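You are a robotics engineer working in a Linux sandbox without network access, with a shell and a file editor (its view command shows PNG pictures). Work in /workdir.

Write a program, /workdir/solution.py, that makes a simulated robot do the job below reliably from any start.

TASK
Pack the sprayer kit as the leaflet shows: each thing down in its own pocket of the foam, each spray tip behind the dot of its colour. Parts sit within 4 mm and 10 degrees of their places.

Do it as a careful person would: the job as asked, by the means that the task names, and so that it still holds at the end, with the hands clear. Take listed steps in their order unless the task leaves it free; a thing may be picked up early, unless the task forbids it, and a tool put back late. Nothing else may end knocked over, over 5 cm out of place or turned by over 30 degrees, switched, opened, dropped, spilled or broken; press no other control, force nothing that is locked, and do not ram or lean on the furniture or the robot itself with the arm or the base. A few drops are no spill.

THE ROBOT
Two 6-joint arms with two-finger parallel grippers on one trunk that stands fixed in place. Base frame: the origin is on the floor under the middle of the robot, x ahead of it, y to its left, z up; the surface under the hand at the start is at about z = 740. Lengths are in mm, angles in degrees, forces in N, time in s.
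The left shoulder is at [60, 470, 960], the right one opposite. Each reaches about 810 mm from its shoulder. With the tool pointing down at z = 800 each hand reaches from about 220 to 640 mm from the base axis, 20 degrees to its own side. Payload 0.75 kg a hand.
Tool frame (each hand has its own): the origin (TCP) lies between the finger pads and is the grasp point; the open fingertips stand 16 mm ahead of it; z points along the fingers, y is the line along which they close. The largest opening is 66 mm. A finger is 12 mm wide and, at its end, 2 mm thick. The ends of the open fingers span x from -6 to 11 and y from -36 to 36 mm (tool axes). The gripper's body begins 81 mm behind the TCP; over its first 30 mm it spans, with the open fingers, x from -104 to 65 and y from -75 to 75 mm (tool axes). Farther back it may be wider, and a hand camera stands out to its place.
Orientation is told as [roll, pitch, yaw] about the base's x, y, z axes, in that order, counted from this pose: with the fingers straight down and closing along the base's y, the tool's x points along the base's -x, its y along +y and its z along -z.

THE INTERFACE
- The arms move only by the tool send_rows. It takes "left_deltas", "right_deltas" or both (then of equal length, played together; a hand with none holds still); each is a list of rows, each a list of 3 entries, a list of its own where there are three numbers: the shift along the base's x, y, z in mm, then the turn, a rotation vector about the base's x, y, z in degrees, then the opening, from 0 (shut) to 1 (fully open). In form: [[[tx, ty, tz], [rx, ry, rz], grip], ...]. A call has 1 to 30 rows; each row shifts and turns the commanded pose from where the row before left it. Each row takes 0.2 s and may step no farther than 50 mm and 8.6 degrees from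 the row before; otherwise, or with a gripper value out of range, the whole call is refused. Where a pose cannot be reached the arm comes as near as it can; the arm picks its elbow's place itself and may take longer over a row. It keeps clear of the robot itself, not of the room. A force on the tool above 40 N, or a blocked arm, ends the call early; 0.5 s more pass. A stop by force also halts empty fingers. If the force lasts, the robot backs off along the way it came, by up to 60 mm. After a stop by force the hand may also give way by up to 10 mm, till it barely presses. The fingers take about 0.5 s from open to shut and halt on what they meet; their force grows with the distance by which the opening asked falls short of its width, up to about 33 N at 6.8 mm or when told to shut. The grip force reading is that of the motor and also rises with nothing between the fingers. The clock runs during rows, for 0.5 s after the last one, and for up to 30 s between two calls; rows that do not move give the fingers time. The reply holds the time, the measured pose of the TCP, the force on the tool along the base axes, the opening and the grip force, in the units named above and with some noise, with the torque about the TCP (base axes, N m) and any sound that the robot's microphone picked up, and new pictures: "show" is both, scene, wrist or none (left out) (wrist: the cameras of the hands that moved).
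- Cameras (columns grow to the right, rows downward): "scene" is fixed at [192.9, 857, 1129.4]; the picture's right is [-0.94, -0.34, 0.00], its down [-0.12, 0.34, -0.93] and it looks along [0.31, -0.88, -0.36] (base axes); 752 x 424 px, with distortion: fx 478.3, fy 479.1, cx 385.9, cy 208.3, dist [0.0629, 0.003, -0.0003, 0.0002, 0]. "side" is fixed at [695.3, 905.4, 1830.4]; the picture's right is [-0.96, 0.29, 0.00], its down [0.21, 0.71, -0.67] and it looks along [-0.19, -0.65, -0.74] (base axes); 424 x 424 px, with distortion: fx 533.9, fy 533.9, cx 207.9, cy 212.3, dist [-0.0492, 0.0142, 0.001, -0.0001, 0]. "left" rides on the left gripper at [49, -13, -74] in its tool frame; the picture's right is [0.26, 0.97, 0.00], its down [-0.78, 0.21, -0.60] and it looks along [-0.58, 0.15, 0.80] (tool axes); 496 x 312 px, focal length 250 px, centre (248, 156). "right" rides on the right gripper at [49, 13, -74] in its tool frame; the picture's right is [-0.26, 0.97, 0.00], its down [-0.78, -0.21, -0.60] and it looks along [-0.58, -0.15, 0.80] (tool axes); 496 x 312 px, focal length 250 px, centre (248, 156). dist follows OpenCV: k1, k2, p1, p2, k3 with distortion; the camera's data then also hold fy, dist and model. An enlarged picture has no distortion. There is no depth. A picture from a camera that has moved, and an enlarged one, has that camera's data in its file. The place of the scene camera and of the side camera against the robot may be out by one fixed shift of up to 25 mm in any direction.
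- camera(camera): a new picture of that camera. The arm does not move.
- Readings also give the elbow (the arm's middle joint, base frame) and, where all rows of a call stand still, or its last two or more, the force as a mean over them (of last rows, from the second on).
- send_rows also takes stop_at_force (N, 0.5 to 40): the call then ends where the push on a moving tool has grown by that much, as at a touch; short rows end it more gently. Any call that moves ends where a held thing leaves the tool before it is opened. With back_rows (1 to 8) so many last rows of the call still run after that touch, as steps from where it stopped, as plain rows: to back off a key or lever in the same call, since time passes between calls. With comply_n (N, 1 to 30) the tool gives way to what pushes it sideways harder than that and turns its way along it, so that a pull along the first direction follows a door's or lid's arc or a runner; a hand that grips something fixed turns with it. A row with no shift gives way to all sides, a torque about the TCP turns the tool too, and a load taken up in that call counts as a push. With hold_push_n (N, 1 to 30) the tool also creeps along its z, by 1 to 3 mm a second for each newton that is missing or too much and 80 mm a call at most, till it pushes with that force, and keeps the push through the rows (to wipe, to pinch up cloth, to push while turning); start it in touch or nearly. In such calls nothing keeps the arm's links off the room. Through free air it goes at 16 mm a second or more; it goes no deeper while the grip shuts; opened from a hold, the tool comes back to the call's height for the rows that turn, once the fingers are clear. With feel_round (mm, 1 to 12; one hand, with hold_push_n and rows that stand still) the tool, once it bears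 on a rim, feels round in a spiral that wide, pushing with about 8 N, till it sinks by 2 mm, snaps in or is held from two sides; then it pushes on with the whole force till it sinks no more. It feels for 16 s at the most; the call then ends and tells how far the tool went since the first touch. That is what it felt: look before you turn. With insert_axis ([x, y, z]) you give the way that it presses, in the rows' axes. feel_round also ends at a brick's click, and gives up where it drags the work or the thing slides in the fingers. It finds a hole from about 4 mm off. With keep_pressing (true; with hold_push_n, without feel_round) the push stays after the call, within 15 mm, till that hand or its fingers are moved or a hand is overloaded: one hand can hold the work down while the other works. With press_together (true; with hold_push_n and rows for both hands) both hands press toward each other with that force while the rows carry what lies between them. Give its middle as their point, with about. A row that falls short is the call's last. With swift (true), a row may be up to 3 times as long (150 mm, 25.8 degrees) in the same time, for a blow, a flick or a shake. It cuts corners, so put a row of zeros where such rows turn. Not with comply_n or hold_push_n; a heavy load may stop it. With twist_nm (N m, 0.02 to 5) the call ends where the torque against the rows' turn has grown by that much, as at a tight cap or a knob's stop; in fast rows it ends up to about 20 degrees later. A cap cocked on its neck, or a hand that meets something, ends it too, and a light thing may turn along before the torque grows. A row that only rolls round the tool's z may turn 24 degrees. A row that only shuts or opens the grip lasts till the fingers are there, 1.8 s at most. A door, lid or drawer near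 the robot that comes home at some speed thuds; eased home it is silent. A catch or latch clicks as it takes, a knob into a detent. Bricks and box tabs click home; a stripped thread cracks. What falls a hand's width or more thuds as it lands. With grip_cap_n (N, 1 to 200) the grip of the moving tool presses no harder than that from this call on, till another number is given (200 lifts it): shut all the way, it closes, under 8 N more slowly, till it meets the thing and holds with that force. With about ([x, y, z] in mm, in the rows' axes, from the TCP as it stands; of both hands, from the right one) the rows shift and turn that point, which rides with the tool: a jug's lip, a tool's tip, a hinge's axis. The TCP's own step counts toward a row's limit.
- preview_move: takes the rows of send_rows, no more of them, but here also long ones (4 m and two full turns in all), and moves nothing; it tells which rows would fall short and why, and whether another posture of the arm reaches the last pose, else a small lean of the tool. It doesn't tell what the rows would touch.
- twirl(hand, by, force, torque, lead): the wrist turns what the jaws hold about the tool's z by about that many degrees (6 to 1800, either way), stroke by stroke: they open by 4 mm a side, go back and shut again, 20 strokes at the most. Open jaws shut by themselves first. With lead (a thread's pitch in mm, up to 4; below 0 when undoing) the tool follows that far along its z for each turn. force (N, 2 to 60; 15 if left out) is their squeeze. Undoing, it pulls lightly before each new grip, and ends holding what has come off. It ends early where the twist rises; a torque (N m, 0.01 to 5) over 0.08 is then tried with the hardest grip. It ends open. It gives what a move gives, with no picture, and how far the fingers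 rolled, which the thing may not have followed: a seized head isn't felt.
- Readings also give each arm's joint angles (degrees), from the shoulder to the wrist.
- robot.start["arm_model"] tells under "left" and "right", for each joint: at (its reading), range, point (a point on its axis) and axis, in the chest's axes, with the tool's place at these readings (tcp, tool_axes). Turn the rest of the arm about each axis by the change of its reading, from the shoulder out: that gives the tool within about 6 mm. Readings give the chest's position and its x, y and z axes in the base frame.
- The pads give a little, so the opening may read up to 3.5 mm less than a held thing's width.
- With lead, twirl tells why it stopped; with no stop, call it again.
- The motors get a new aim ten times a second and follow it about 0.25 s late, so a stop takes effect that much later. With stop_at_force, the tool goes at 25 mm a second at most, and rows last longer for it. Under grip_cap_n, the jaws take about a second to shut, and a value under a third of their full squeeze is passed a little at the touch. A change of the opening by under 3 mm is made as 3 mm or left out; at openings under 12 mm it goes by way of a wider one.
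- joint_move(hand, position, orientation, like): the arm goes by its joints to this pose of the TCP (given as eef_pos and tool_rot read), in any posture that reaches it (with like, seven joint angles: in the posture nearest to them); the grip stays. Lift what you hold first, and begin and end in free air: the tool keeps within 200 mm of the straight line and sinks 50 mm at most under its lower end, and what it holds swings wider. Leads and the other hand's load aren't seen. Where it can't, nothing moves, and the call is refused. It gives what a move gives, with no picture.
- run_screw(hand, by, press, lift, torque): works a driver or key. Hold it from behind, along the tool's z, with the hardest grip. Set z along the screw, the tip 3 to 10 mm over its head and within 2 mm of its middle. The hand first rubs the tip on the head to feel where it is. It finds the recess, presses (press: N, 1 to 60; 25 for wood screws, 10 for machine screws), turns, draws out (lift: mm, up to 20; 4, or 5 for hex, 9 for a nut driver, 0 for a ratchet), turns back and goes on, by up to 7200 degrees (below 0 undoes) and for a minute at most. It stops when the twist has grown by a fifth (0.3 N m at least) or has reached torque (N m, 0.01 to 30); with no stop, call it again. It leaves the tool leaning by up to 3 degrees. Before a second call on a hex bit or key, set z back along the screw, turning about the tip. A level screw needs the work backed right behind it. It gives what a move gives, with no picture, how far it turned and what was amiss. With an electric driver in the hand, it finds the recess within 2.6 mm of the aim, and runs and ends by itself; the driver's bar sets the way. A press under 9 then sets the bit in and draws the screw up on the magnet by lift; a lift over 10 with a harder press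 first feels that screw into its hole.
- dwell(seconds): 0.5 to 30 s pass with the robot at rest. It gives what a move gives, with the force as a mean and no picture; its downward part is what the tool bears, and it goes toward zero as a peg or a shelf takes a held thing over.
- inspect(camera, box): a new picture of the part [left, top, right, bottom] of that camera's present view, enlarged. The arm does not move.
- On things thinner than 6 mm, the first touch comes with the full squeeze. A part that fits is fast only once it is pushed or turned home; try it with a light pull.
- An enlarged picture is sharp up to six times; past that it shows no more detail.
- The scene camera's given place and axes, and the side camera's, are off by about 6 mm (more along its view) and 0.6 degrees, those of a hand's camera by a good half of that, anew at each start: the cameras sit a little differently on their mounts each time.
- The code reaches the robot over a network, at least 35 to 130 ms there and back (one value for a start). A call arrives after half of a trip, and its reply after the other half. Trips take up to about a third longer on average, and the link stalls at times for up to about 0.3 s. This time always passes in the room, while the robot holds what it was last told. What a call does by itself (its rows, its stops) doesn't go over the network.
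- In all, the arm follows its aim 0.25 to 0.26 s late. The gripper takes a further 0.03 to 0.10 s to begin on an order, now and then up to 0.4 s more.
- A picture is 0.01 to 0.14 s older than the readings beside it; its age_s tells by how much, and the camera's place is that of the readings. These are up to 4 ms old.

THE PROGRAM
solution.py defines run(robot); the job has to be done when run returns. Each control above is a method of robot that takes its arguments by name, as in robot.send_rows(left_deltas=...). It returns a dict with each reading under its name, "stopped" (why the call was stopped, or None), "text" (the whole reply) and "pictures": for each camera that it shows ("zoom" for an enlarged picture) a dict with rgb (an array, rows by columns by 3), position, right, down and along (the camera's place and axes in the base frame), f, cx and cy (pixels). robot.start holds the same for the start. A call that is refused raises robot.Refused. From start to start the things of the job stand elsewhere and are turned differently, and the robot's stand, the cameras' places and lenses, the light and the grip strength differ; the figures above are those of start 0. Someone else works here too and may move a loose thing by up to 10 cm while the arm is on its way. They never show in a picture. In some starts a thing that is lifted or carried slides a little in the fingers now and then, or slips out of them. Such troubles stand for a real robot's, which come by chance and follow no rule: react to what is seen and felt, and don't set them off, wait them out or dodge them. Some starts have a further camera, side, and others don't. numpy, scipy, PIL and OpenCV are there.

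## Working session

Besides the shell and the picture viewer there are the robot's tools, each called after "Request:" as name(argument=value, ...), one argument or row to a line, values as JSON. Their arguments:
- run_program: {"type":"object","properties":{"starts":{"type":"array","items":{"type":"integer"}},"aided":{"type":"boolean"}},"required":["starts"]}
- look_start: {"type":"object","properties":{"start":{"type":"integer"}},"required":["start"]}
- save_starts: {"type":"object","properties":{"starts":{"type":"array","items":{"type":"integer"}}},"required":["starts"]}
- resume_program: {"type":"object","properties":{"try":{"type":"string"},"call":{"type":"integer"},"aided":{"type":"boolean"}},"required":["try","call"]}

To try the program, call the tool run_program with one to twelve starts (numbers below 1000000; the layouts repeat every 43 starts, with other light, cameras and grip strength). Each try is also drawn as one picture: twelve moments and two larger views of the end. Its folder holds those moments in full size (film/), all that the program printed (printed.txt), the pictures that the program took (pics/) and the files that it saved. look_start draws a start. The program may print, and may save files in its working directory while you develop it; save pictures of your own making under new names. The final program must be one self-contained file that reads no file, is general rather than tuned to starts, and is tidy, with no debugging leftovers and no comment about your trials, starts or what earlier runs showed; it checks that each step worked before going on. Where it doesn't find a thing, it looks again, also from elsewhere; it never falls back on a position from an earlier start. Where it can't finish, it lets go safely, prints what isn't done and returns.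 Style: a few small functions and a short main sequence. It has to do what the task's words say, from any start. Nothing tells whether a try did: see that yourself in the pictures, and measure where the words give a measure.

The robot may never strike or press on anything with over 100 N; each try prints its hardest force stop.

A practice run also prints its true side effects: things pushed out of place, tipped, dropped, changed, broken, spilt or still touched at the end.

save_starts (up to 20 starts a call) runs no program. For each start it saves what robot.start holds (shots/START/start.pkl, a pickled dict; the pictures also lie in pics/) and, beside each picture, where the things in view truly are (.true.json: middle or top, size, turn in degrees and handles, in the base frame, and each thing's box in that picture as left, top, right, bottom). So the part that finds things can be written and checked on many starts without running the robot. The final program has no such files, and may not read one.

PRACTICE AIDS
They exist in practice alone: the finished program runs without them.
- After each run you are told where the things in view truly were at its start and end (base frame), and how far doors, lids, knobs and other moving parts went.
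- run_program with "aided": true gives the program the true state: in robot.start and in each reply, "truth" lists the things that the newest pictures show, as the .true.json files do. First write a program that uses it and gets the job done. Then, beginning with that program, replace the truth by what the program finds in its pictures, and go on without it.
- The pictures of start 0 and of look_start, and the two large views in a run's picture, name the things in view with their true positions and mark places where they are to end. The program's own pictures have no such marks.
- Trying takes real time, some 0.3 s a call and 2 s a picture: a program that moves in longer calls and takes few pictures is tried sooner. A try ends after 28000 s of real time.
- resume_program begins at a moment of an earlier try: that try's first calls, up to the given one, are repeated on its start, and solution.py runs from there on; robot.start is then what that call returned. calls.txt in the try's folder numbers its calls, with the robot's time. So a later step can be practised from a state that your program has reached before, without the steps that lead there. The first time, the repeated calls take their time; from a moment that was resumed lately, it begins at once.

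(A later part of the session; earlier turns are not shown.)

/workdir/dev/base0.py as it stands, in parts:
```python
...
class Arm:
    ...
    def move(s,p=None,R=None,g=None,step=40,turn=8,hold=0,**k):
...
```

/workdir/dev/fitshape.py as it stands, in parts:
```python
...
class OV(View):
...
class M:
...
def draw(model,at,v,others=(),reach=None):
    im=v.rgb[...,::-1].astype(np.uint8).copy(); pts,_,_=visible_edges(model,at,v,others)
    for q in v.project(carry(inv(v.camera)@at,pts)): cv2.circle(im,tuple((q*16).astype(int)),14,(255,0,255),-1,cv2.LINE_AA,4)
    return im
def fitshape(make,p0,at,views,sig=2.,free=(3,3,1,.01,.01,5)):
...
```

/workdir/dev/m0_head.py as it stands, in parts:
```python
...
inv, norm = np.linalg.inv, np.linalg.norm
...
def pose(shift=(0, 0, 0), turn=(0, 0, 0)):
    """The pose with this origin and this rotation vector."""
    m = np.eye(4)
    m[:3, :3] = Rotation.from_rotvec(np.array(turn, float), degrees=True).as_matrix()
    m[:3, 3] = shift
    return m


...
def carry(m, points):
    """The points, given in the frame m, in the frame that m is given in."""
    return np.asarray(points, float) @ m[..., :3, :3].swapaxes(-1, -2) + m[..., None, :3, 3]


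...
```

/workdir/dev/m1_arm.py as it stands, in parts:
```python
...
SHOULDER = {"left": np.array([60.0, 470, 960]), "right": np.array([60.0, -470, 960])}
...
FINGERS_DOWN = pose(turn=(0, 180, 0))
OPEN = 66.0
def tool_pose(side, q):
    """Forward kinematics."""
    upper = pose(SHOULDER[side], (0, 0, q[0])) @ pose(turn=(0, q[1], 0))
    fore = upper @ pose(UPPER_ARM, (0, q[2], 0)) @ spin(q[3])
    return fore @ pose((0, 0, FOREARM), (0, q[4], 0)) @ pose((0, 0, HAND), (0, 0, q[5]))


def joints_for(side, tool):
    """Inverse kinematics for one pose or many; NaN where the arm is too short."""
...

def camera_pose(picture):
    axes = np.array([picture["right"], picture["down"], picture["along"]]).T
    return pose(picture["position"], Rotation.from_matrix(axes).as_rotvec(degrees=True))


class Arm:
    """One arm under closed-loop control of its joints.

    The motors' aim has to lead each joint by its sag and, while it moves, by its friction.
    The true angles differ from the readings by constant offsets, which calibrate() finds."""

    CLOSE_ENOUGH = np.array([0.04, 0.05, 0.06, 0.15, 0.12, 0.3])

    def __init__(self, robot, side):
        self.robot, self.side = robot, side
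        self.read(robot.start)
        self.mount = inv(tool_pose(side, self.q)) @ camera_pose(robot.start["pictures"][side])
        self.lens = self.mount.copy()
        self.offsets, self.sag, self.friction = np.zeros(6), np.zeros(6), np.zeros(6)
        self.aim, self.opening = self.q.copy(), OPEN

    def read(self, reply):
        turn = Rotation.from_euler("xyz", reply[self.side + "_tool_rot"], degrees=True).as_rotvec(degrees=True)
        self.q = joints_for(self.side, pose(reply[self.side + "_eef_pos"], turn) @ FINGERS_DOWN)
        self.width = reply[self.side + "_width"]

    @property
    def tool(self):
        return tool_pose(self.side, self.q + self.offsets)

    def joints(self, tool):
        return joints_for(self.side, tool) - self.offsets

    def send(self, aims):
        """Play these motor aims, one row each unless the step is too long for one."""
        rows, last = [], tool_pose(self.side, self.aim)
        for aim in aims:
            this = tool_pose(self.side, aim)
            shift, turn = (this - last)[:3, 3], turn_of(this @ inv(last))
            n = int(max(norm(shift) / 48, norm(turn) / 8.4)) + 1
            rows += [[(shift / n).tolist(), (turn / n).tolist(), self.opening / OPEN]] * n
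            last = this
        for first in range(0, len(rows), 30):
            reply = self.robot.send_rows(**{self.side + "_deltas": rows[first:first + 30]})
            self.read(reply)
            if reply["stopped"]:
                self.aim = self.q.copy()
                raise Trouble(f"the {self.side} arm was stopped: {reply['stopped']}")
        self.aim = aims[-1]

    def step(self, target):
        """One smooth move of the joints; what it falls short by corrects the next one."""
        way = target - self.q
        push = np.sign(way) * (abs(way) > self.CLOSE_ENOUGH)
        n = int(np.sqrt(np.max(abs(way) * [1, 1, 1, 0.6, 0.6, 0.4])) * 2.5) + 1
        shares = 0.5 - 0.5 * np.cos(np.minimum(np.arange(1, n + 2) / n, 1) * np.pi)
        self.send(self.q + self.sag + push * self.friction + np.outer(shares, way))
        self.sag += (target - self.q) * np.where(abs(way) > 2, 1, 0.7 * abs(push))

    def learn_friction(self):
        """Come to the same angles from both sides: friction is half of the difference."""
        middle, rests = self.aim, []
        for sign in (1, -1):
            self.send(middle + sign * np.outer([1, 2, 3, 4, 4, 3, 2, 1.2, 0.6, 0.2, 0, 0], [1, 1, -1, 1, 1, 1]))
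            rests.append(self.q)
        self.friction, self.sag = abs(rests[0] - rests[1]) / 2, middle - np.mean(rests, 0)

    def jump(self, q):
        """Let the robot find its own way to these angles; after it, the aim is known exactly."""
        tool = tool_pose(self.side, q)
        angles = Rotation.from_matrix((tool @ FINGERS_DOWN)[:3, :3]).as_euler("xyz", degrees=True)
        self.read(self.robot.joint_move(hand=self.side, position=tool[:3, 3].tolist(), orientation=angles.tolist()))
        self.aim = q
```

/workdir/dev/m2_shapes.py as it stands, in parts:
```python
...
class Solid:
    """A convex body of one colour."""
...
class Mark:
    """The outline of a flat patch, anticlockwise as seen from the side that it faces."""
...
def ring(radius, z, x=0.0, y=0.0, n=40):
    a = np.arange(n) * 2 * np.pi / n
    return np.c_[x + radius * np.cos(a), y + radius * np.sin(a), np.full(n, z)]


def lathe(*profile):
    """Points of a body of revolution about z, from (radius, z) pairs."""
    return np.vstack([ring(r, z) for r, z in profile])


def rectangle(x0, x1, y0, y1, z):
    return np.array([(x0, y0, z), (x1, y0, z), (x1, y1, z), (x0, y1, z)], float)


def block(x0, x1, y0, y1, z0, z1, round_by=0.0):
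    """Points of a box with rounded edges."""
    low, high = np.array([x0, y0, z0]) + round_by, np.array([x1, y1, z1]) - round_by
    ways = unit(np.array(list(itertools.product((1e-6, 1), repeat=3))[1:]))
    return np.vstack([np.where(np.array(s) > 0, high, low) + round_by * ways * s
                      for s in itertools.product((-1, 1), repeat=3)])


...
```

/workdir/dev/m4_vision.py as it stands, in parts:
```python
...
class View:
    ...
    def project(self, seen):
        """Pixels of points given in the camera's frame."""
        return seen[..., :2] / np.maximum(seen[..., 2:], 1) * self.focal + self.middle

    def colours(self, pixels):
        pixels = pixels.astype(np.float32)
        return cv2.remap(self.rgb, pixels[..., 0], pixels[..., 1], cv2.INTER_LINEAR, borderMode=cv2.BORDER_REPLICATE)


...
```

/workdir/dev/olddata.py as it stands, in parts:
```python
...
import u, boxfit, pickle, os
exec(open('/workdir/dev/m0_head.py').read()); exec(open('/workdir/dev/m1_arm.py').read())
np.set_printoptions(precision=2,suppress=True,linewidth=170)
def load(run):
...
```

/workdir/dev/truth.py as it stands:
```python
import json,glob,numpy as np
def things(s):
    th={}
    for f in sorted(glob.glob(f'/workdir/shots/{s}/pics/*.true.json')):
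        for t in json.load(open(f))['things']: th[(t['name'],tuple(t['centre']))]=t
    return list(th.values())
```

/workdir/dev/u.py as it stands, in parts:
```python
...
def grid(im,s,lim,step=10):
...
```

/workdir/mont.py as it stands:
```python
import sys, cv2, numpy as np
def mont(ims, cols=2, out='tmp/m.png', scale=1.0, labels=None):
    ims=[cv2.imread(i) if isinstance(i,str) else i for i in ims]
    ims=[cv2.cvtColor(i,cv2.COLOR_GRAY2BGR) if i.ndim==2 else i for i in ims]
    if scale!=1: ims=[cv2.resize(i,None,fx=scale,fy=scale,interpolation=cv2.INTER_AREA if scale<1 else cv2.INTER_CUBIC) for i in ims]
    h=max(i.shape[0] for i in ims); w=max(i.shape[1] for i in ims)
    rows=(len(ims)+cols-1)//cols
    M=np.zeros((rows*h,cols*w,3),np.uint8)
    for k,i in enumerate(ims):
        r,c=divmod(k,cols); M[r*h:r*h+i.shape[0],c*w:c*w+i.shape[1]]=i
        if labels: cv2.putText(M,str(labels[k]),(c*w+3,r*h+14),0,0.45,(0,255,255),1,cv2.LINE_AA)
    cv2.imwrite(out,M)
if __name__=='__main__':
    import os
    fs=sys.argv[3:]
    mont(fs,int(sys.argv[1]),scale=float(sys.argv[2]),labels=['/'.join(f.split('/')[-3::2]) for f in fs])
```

View /workdir/tmp/m.png

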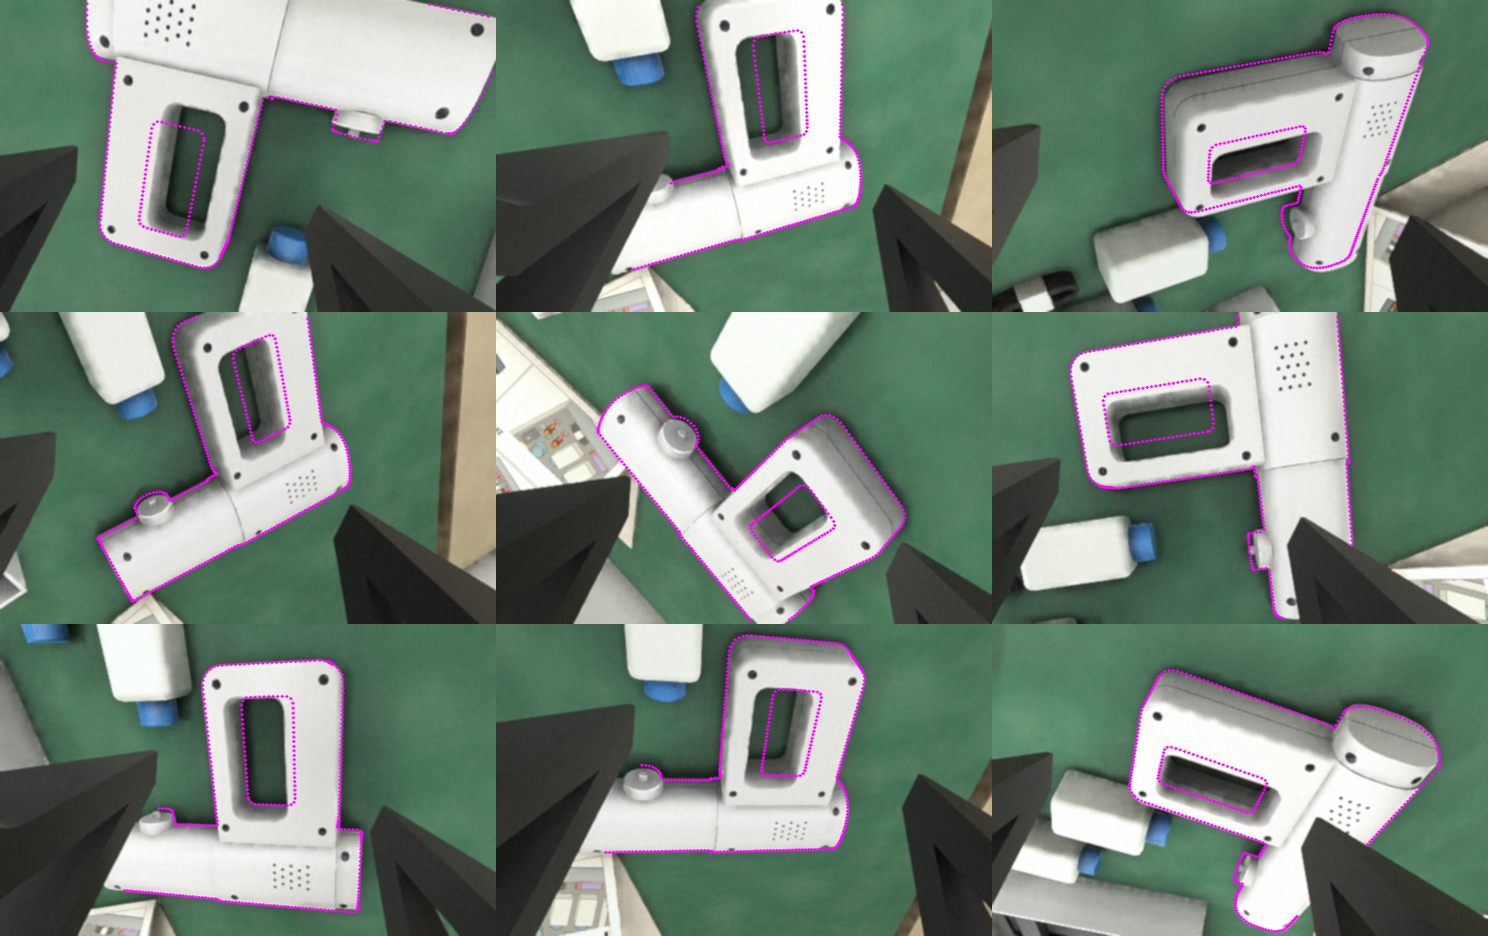

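```bash
cd /workdir; cat > dev/v3.py <<'E'
exec(open('dev/fitshape.py').read().split("if __name__")[0])
L,G,B=load('006'); ats=pickle.load(open('tmp/spr.pkl','rb'))
views=[OV(G[i],G[i]['pics'][-1]) for i in range(12,21)]
ims=[]; lim=(-120,120,-100,100); s=3
for j in (0,6):
    X,Y=np.meshgrid(np.arange(lim[0],lim[1],1/s),np.arange(lim[3],lim[2],-1/s)); Z=np.where(Y>33,27+26*np.maximum(1-(abs(Y-59.2)/32.5)**2.5,0)**.4,47)
    v=views[j]; im=v.colours(v.project(carry(inv(v.camera)@ats[j],np.dstack([X,Y,Z]).reshape(-1,3))).reshape(*X.shape,2))[...,::-1].astype(np.uint8)
    ims.append(u.grid(im,s,lim))
mont(ims,2)
E
python3 dev/v3.py
```

```text
(no output)
```

View /workdir/tmp/m.png

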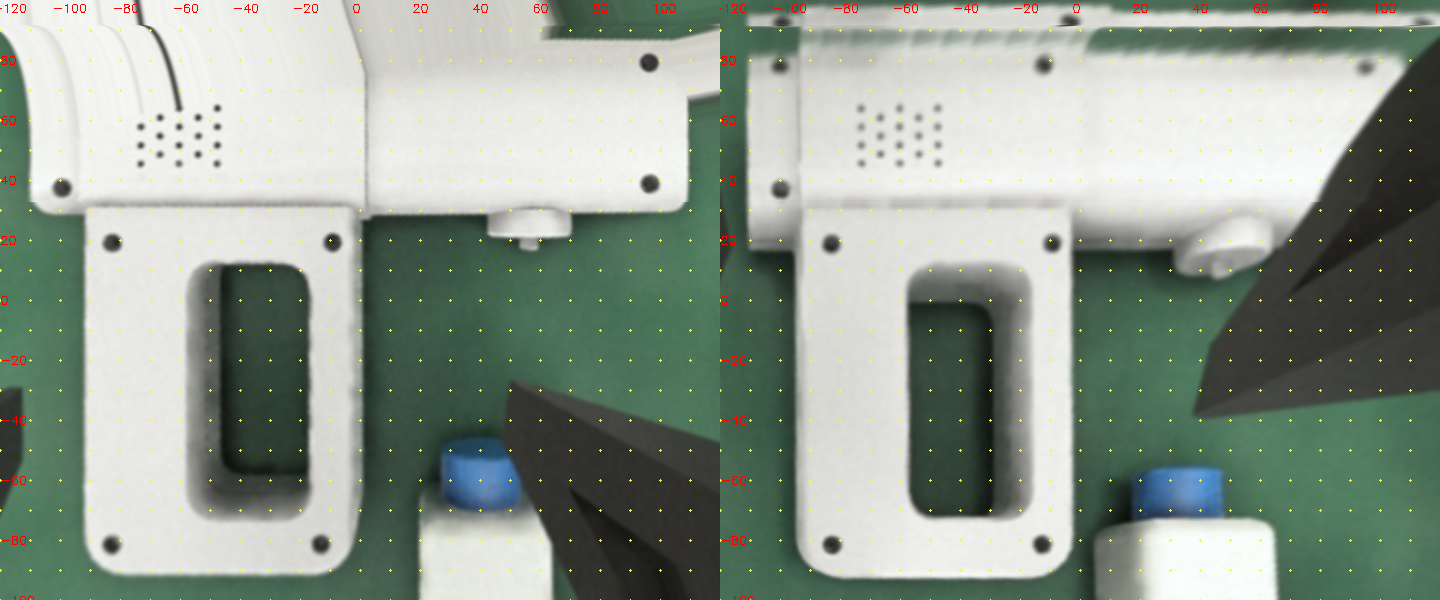

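```bash
cd /workdir; cat > dev/v4.py <<'E'
import sys; sys.path.insert(0,'dev')
from truth import things
exec(open('dev/m0_head.py').read()); exec(open('dev/m1_arm.py').read())
P={'spr':(-59,18),'b1':(-12,-37),'b2':(50,-37),'bru':(-110,-103),'bat':(-8,-103),'hank':(85,-103),'ada':(148,28),'cup':(102,30),'fun':(125,88),'t1':(94,-18),'f1':(105,-62)}
print(list(P))
for s in range(20):
    T=things(s); b=[t for t in T if t['name']=='kit box'][0]; B=pose([*b['centre'][:2],740],(0,0,b['yaw']))
    d=lambda p:[int(norm(p[:2]-SHOULDER[k][:2])) for k in('left','right')]
    print(s,b['centre'][:2],b['yaw'],' '.join('%d/%d'%tuple(d(carry(B,[(*p,0)])[0])) for p in P.values()))
    print('     far parts',[(t['name'].split()[-1],*d(np.array(t['centre']))) for t in T if t['name'] not in('kit box','kitting board') and min(d(np.array(t['centre'])))>640])
E
python3 dev/v4.py; ls runs/007_start0/ runs/007_start0/pics | head -30
```

```text
['spr', 'b1', 'b2', 'bru', 'bat', 'hank', 'ada', 'cup', 'fun', 't1', 'f1']
0 [547.0, -60.0] -93.0 693/690 685/618 730/575 569/654 644/571 718/503 847/570 814/596 870/633 776/562 758/520
     far parts []
1 [423.0, 24.0] -90.0 543/671 542/601 593/550 424/657 509/565 591/484 711/522 674/555 727/582 640/528 627/491
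     far parts []
2 [396.0, -131.0] -88.0 645/531 661/459 718/416 545/500 640/414 728/344 834/416 793/439 840/480 766/403 760/361
     far parts []
3 [407.0, -79.0] -85.0 606/577 622/505 679/461 506/544 601/459 690/389 794/459 754/483 801/523 727/448 721/406
     far parts []
4 [487.0, -28.0] 2.0 606/587 678/580 716/627 684/463 734/541 789/618 738/745 703/710 682/765 731/674 771/657
     far parts []
5 [483.0, -81.0] -89.0 659/628 663/555 715/513 545/590 631/508 714/441 832/513 795/538 847/577 762/502 750/460
     far parts []
6 [454.0, 9.0] -87.0 572/676 574/605 626/558 456/649 542/562 625/488 743/543 706/572 759/606 673/541 661/501
     far parts []
7 [482.0, 4.0] -94.0 603/692 593/622 639/572 478/675 552/584 627/505 756/546 722/578 779/607 685/550 667/513
     far parts [('adaptor', 939, 648)]
8 [389.0, 19.0] 82.0 590/528 592/596 551/650 708/553 639/634 584/713 440/715 466/671 407/676 509/682 538/710
     far parts []
9 [445.0, -2.0] -89.0 576/663 577/592 628/543 459/640 544/551 626/475 745/524 708/555 761/586 675/524 663/486
     far parts []
10 [425.0, -27.0] -89.0 580/631 585/560 638/511 467/609 556/519 640/443 756/493 718/523 769/556 686/493 675/454
     far parts []
11 [511.0, 13.0] -92.0 617/717 607/646 652/598 491/692 565/604 639/529 769/579 735/610 792/641 698/580 679/541
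     far parts []
12 [406.0, -39.0] -97.0 585/612 582/544 631/490 464/609 546/513 625/428 749/453 713/488 767/512 678/464 663/430
     far parts []
13 [542.0, -7.0] -91.0 652/723 643/651 688/606 527/689 601/606 675/535 805/596 772/624 828/660 734/591 715/551
     far parts [('tip', 969, 655)]
14 [412.0, -122.0] -92.0 650/550 659/479 713/433 541/526 631/437 716/362 830/424 791/450 841/487 760/417 751/377
     far parts []
15 [547.0, 33.0] 89.0 681/645 690/717 652/761 804/706 739/768 689/832 544/798 567/759 507/746 612/782 643/819
     far parts [('funnel', 947, 666)]
16 [619.0, -82.0] -87.0 756/727 752/655 799/623 634/667 713/600 790/548 917/641 882/660 937/706 846/619 829/575
     far parts []
17 [457.0, -88.0] -81.0 641/600 658/528 715/492 542/549 637/475 726/417 830/508 789/526 836/572 763/487 758/442
     far parts []
18 [392.0, -147.0] -89.0 657/517 673/445 730/402 557/487 652/400 740/330 846/402 805/425 852/466 778/389 772/347
     far parts []
19 [496.0, 19.0] -89.0 598/711 593/639 641/593 476/682 555/596 633/523 758/578 723/607 778/640 688/576 671/536
     far parts []
runs/007_start0/:
calls.txt
film
film.png
hyst.pkl
pics
printed.txt
solution.py

runs/007_start0/pics:
000_left.json
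000_left.png
000_right.json
000_right.png
000_scene.json
000_scene.png
000_side.json
000_side.png
```

```bash
cd /workdir; cat > dev/v1.py <<'E'
exec(open('dev/fitshape.py').read().split("if __name__")[0])
L,G,B=load('006')
I=[36,37,38,39,40,57,58,59,53,54,55,91]
ims=[G[i]['pics'][-1]['rgb'][...,::-1] for i in I]
mont(ims,4,scale=.8,labels=I)
E
python3 dev/v1.py
```

```text
(no output)
```

View /workdir/tmp/m.png

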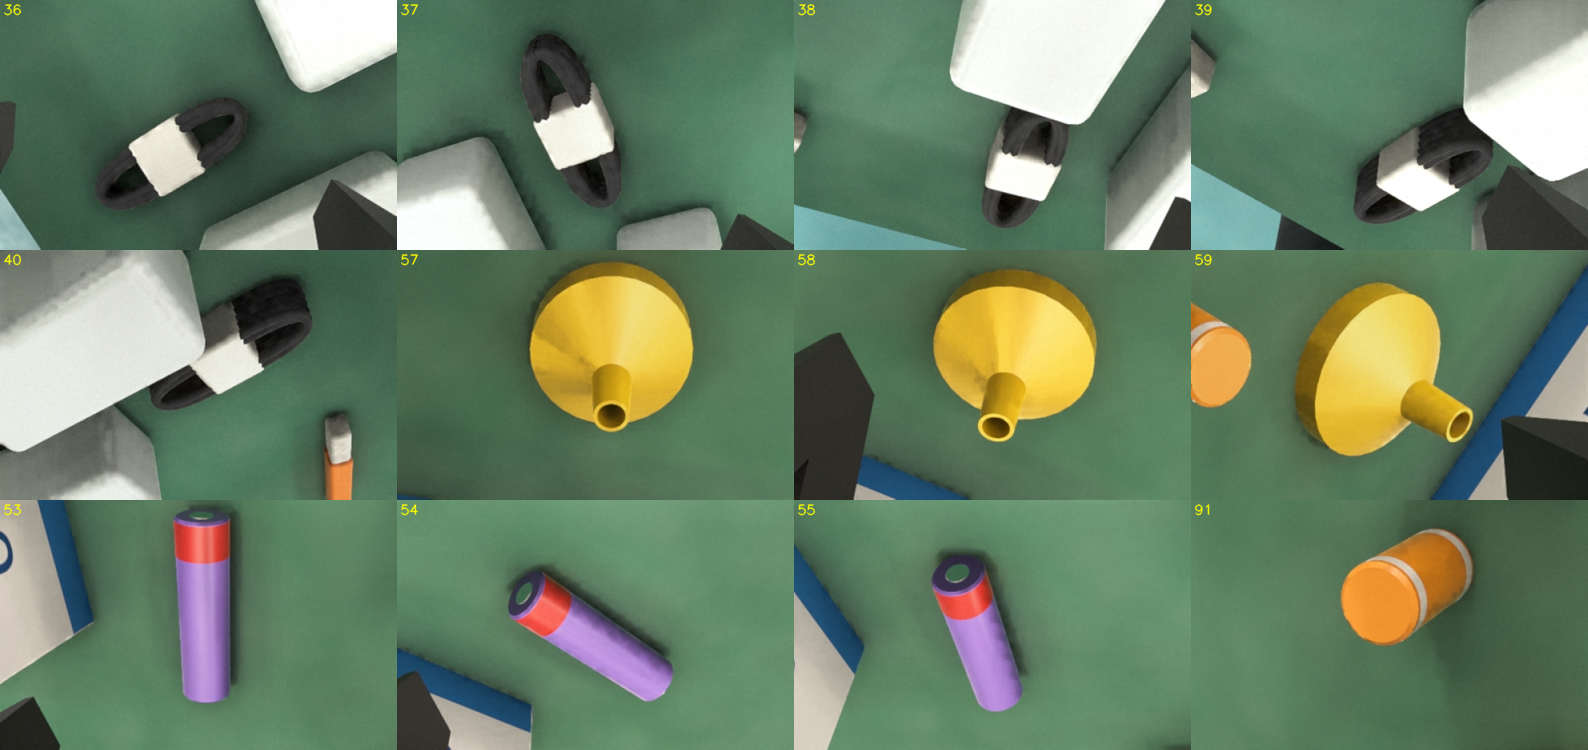

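```bash
cd /workdir; cat > dev/v2.py <<'E'
exec(open('dev/fitshape.py').read().split("if __name__")[0])
L,G,B=load('006'); ims=[]
def go(name,idx,make,p0,yaw=0,show=(0,2),**k):
    t=G[idx[0]]['tag']; views=[OV(G[i],G[i]['pics'][-1]) for i in idx]; print(name,t['centre'],t['yaw'])
    m,ats=fitshape(make,p0,pose([*t['centre'][:2],740],(0,0,t['yaw']+yaw)),views,**k)
    for j in show: ims.append(draw(m,ats[j],views[j]))
go('funnel',range(57,61),lambda p:M([Solid('yellow',lathe((p[0],0),(p[0],p[1]),(p[2],p[3]))),Solid('yellow',lathe((p[2],p[3]),(p[4],p[5])))],[Mark('dark',ring(p[6],p[5]))]),(25,8,6,26,4.8,44,3.6),show=(0,1,2),free=(3,3,.3,.01,.01,5))
def hank(p):
    a=np.arange(32)*np.pi/16; se=lambda k,z:np.c_[(p[0]-k)*np.sign(np.cos(a))*abs(np.cos(a))**p[7],(p[1]-k)*np.sign(np.sin(a))*abs(np.sin(a))**p[7],0*a+z]
    return M([Solid('black',np.vstack([se(p[3],0),se(0,p[3]),se(0,p[2]-p[3]),se(p[3],p[2])])),Solid('white',block(-p[4],p[4],-p[5],p[5],0,p[6],.3))],[Mark('light',rectangle(-p[4],p[4],-p[5],p[5],p[6]))])
go('hank',range(36,41),hank,(34,12,18,2,9.5,12.3,18.2,.9),show=(0,1,2,3,4),free=(3,3,.3,.01,.01,5))
mont(ims,4,scale=.8)
E
python3 dev/v2.py
```

```text
funnel [584.0, -537.0, 762.0] -6.0
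 params [25.05  9.8   5.92 25.99  5.07 43.85  3.82] med 0.035 pose [ 587.01 -533.41  738.6 ] [ 0.   -0.   -2.78] q [0.98 0.97 0.99 0.99]
hank [311.0, 227.0, 749.0] -178.0
 params [33.48 11.95 18.7   1.91 10.09 11.98 17.71  0.81] med 0.111 pose [310.78 228.87 739.52] [  -0.     -0.   -176.82] q [0.94 0.94 0.78 0.78 0.68]
```

View /workdir/tmp/m.png

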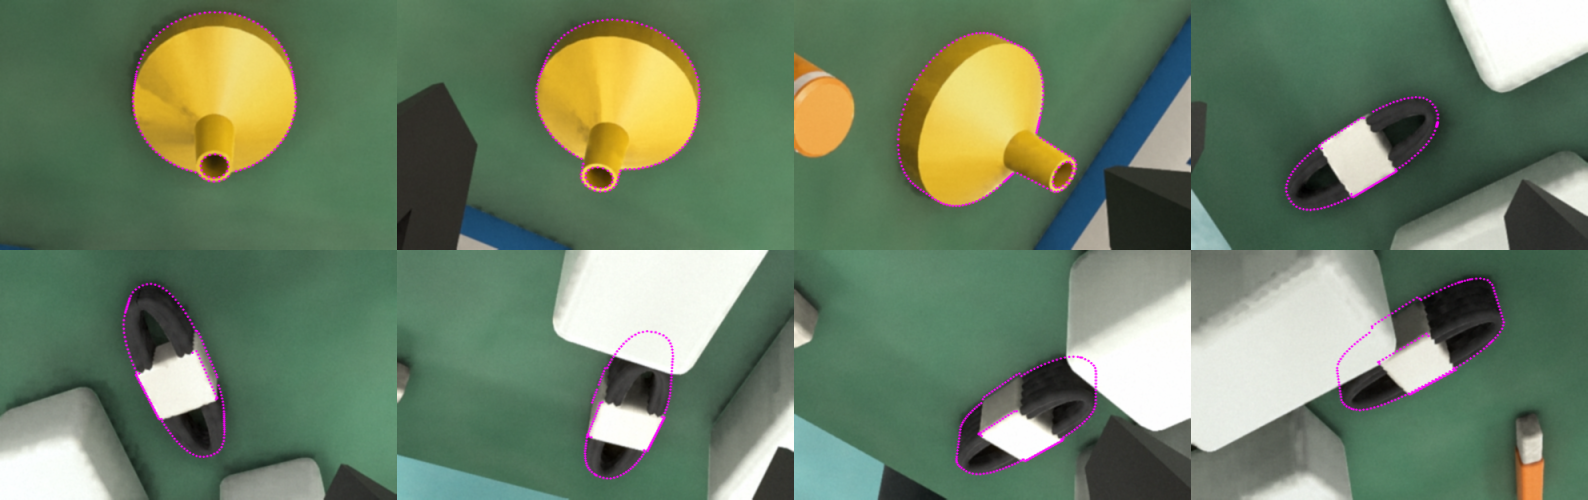

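```bash
cd /workdir; df -h . | tail -1; cat > dev/m0_head.py <<'E'
"""Pack the sprayer kit as its leaflet shows. Lengths are in mm, angles in degrees."""
import itertools

import cv2
import numpy as np
from scipy.optimize import least_squares
from scipy.spatial import ConvexHull
from scipy.spatial.transform import Rotation

TABLE = 740.0
UP = np.array([0.0, 0.0, 1.0])
inv, norm = np.linalg.inv, np.linalg.norm


class Trouble(Exception):
    """A step did not work."""


# ---------------------------------------------------------------- poses, as 4 x 4 matrices

def pose(shift=(0, 0, 0), turn=(0, 0, 0)):
    """The pose with this origin and this rotation vector."""
    m = np.eye(4)
    m[:3, :3], m[:3, 3] = cv2.Rodrigues(np.radians(np.array(turn, float)))[0], shift
    return m


def turn_of(m):
    return Rotation.from_matrix(m[..., :3, :3]).as_rotvec(degrees=True)


def spin(degrees):
    return pose(turn=(0, 0, degrees))


def raised(m, height):
    return pose((0, 0, height)) @ m


def carry(m, points):
    """The points, given in the frame m, in the frame that m is given in."""
    return np.asarray(points, float) @ m[..., :3, :3].swapaxes(-1, -2) + m[..., None, :3, 3]


def unit(v):
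    return v / np.maximum(norm(v, axis=-1, keepdims=True), 1e-9)


def grid(*axes):
    """All combinations of the values on these axes."""
    return np.stack(np.meshgrid(*axes, indexing="ij"), -1).astype(float)

E
python3 - <<'E'
s=open('/workdir/dev/m1_arm.py').read()
i=s.index('class Arm:')
s=s[:i]+'''class Arm:
    """One arm under closed-loop control of its joints.

    The motors' aim has to lead each joint by its sag and, while it moves, by its friction.
    The true angles differ from the readings by constant offsets, which calibration finds."""

    FRICTION = np.array([0.1, 0.9, 0.44, 0.17, 0.3, 0.15])
    CLOSE_ENOUGH = np.array([0.04, 0.05, 0.06, 0.15, 0.12, 0.3])

    def __init__(self, robot, side):
        self.robot, self.side = robot, side
        self.read(robot.start)
        self.mount = inv(tool_pose(side, self.q)) @ camera_pose(robot.start["pictures"][side])
        self.lens, self.offsets, self.sag = self.mount, np.zeros(6), np.zeros(6)
        self.aim, self.opening, self.load = self.q, OPEN, None

    def read(self, reply):
        turn = Rotation.from_euler("xyz", reply[self.side + "_tool_rot"], degrees=True).as_rotvec(degrees=True)
        self.q = joints_for(self.side, pose(reply[self.side + "_eef_pos"], turn) @ FINGERS_DOWN)
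        self.width = reply[self.side + "_width"]

    @property
    def tool(self):
        return self.tool_at(self.q)

    def tool_at(self, q):
        return tool_pose(self.side, q + self.offsets)

    def joints(self, tool):
        return joints_for(self.side, tool) - self.offsets

    def strain(self, tool):
        """A cost that rises toward the joints' limits and the singular postures."""
        low, high = np.array([-120, -70, 24, -110, 8, -170]), np.array([120, 66, 168, 110, 118, 170])
        q = self.joints(tool)
        room = np.nan_to_num(np.minimum(q - low, high - q), nan=-99)
        return (np.maximum(1 - room / [10, 10, 25, 40, 25, 15], 0) ** 2 * 5 + 1000 * (room < 0)).sum(-1)

    def send(self, aims, **options):
        """Play these motor aims, one row each unless the step is too long for one."""
        rows, last = [], tool_pose(self.side, self.aim)
        for aim in aims:
            this = tool_pose(self.side, aim)
            shift, turn = (this - last)[:3, 3], turn_of(this @ inv(last))
            n = int(max(norm(shift) / 48, norm(turn) / 8.4)) + 1
            rows += [[(shift / n).tolist(), (turn / n).round(6).tolist(), self.opening / OPEN]] * n
            last = this
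        for first in range(0, len(rows), 30):
            reply = self.robot.send_rows(**{self.side + "_deltas": rows[first:first + 30]}, **options)
            self.read(reply)
            if reply["stopped"]:
                self.aim = self.q
                raise Trouble(f"the {self.side} arm was stopped: {reply['stopped']}")
        self.aim = aims[-1]

    def step(self, target, arch=0):
        """One smooth move of the joints, arched upward if asked; what it falls short by corrects the next one."""
        way = target - self.q
        push = np.sign(way) * (abs(way) > self.CLOSE_ENOUGH)
        n = int(np.sqrt(np.max(abs(way) * [1, 1, 1, 0.6, 0.6, 0.4]) + 2 * arch) * 2.5) + 1
        shares = 0.5 - 0.5 * np.cos(np.minimum(np.arange(1, n + 2) / n, 1) * np.pi)
        self.send(joint_path(self.q, target, arch, shares) + self.sag + push * self.FRICTION)
        self.sag = self.sag + (target - self.q) * np.where(abs(way) > 2, 1, 0.4 * abs(push))

    def nudge(self, shift, rows=1):
        """Shift the aim without turning it, which is the arm's steadiest small move."""
        shift = (tool_pose(self.side, self.joints(pose(shift) @ self.tool)) - tool_pose(self.side, self.q))[:3, 3]
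        aim = tool_pose(self.side, self.aim)
        self.send([joints_for(self.side, pose(shift * share) @ aim) for share in np.arange(1, rows + 1) / rows])

    def set_opening(self, opening, **options):
        self.opening = float(np.clip(opening, 0, OPEN))
        self.send([self.aim] * 3, **options)

    def jump(self, q):
        """Let the robot find its own way to these angles; after it, the aim is known exactly."""
        tool = tool_pose(self.side, q)
        angles = Rotation.from_matrix((tool @ FINGERS_DOWN)[:3, :3]).as_euler("xyz", degrees=True)
        self.read(self.robot.joint_move(hand=self.side, position=tool[:3, 3].tolist(), orientation=angles.tolist()))
        self.aim, self.sag = q, q - self.q

'''
s=s.replace('''def camera_pose(picture):''','''def joint_path(start, end, arch, shares):
    """Joint angles along the way; arch leans the shoulder back in between, which lifts the hand."""
    return start + np.outer(shares, end - start) + arch * np.outer(np.sin(np.pi * shares) ** 0.7, [0, -1, 0, 0, 1, 0])


def camera_pose(picture):''')
open('/workdir/dev/m1_arm.py','w').write(s)
E
grep -n "hold\|rows" dev/t1.py | head -20; ls runs/00[4-9]*/pics | head -0; python3 - <<'E'
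import json,glob
for s in (0,1,2,3,4,5):
    for c in ('left','right'):
        j=json.load(open(f'/workdir/shots/{s}/pics/000_{c}.json')); print(s,c,j if s==0 else j['position'])
E
```

```text
/dev/vda        252G  2.2G   79G   3% /
0 left {'position': [232.7, 58.0, 1160.8], 'right': [-0.2541, 0.9671, 0.0123], 'down': [0.7794, 0.1972, 0.5946], 'along': [0.5726, 0.1607, -0.8039], 'f': 249.7, 'cx': 248.0, 'cy': 156.0, 'age_s': 0.046}
0 right {'position': [269.1, -143.7, 1111.9], 'right': [0.2542, 0.9671, -0.0073], 'down': [0.779, -0.2002, 0.5941], 'along': [0.5731, -0.1567, -0.8043], 'f': 249.7, 'cx': 248.0, 'cy': 156.0, 'age_s': 0.041}
1 left [286.3, 101.9, 1112.3]
1 right [285.8, -116.0, 1124.2]
2 left [231.8, 60.2, 1143.7]
2 right [341.9, -268.3, 1077.3]
3 left [298.7, 54.1, 1073.7]
3 right [287.8, -235.6, 1154.2]
4 left [338.2, 145.4, 1036.7]
4 right [310.8, -200.0, 1137.8]
5 left [296.1, 72.2, 1077.4]
5 right [256.3, -168.0, 1145.8]
```

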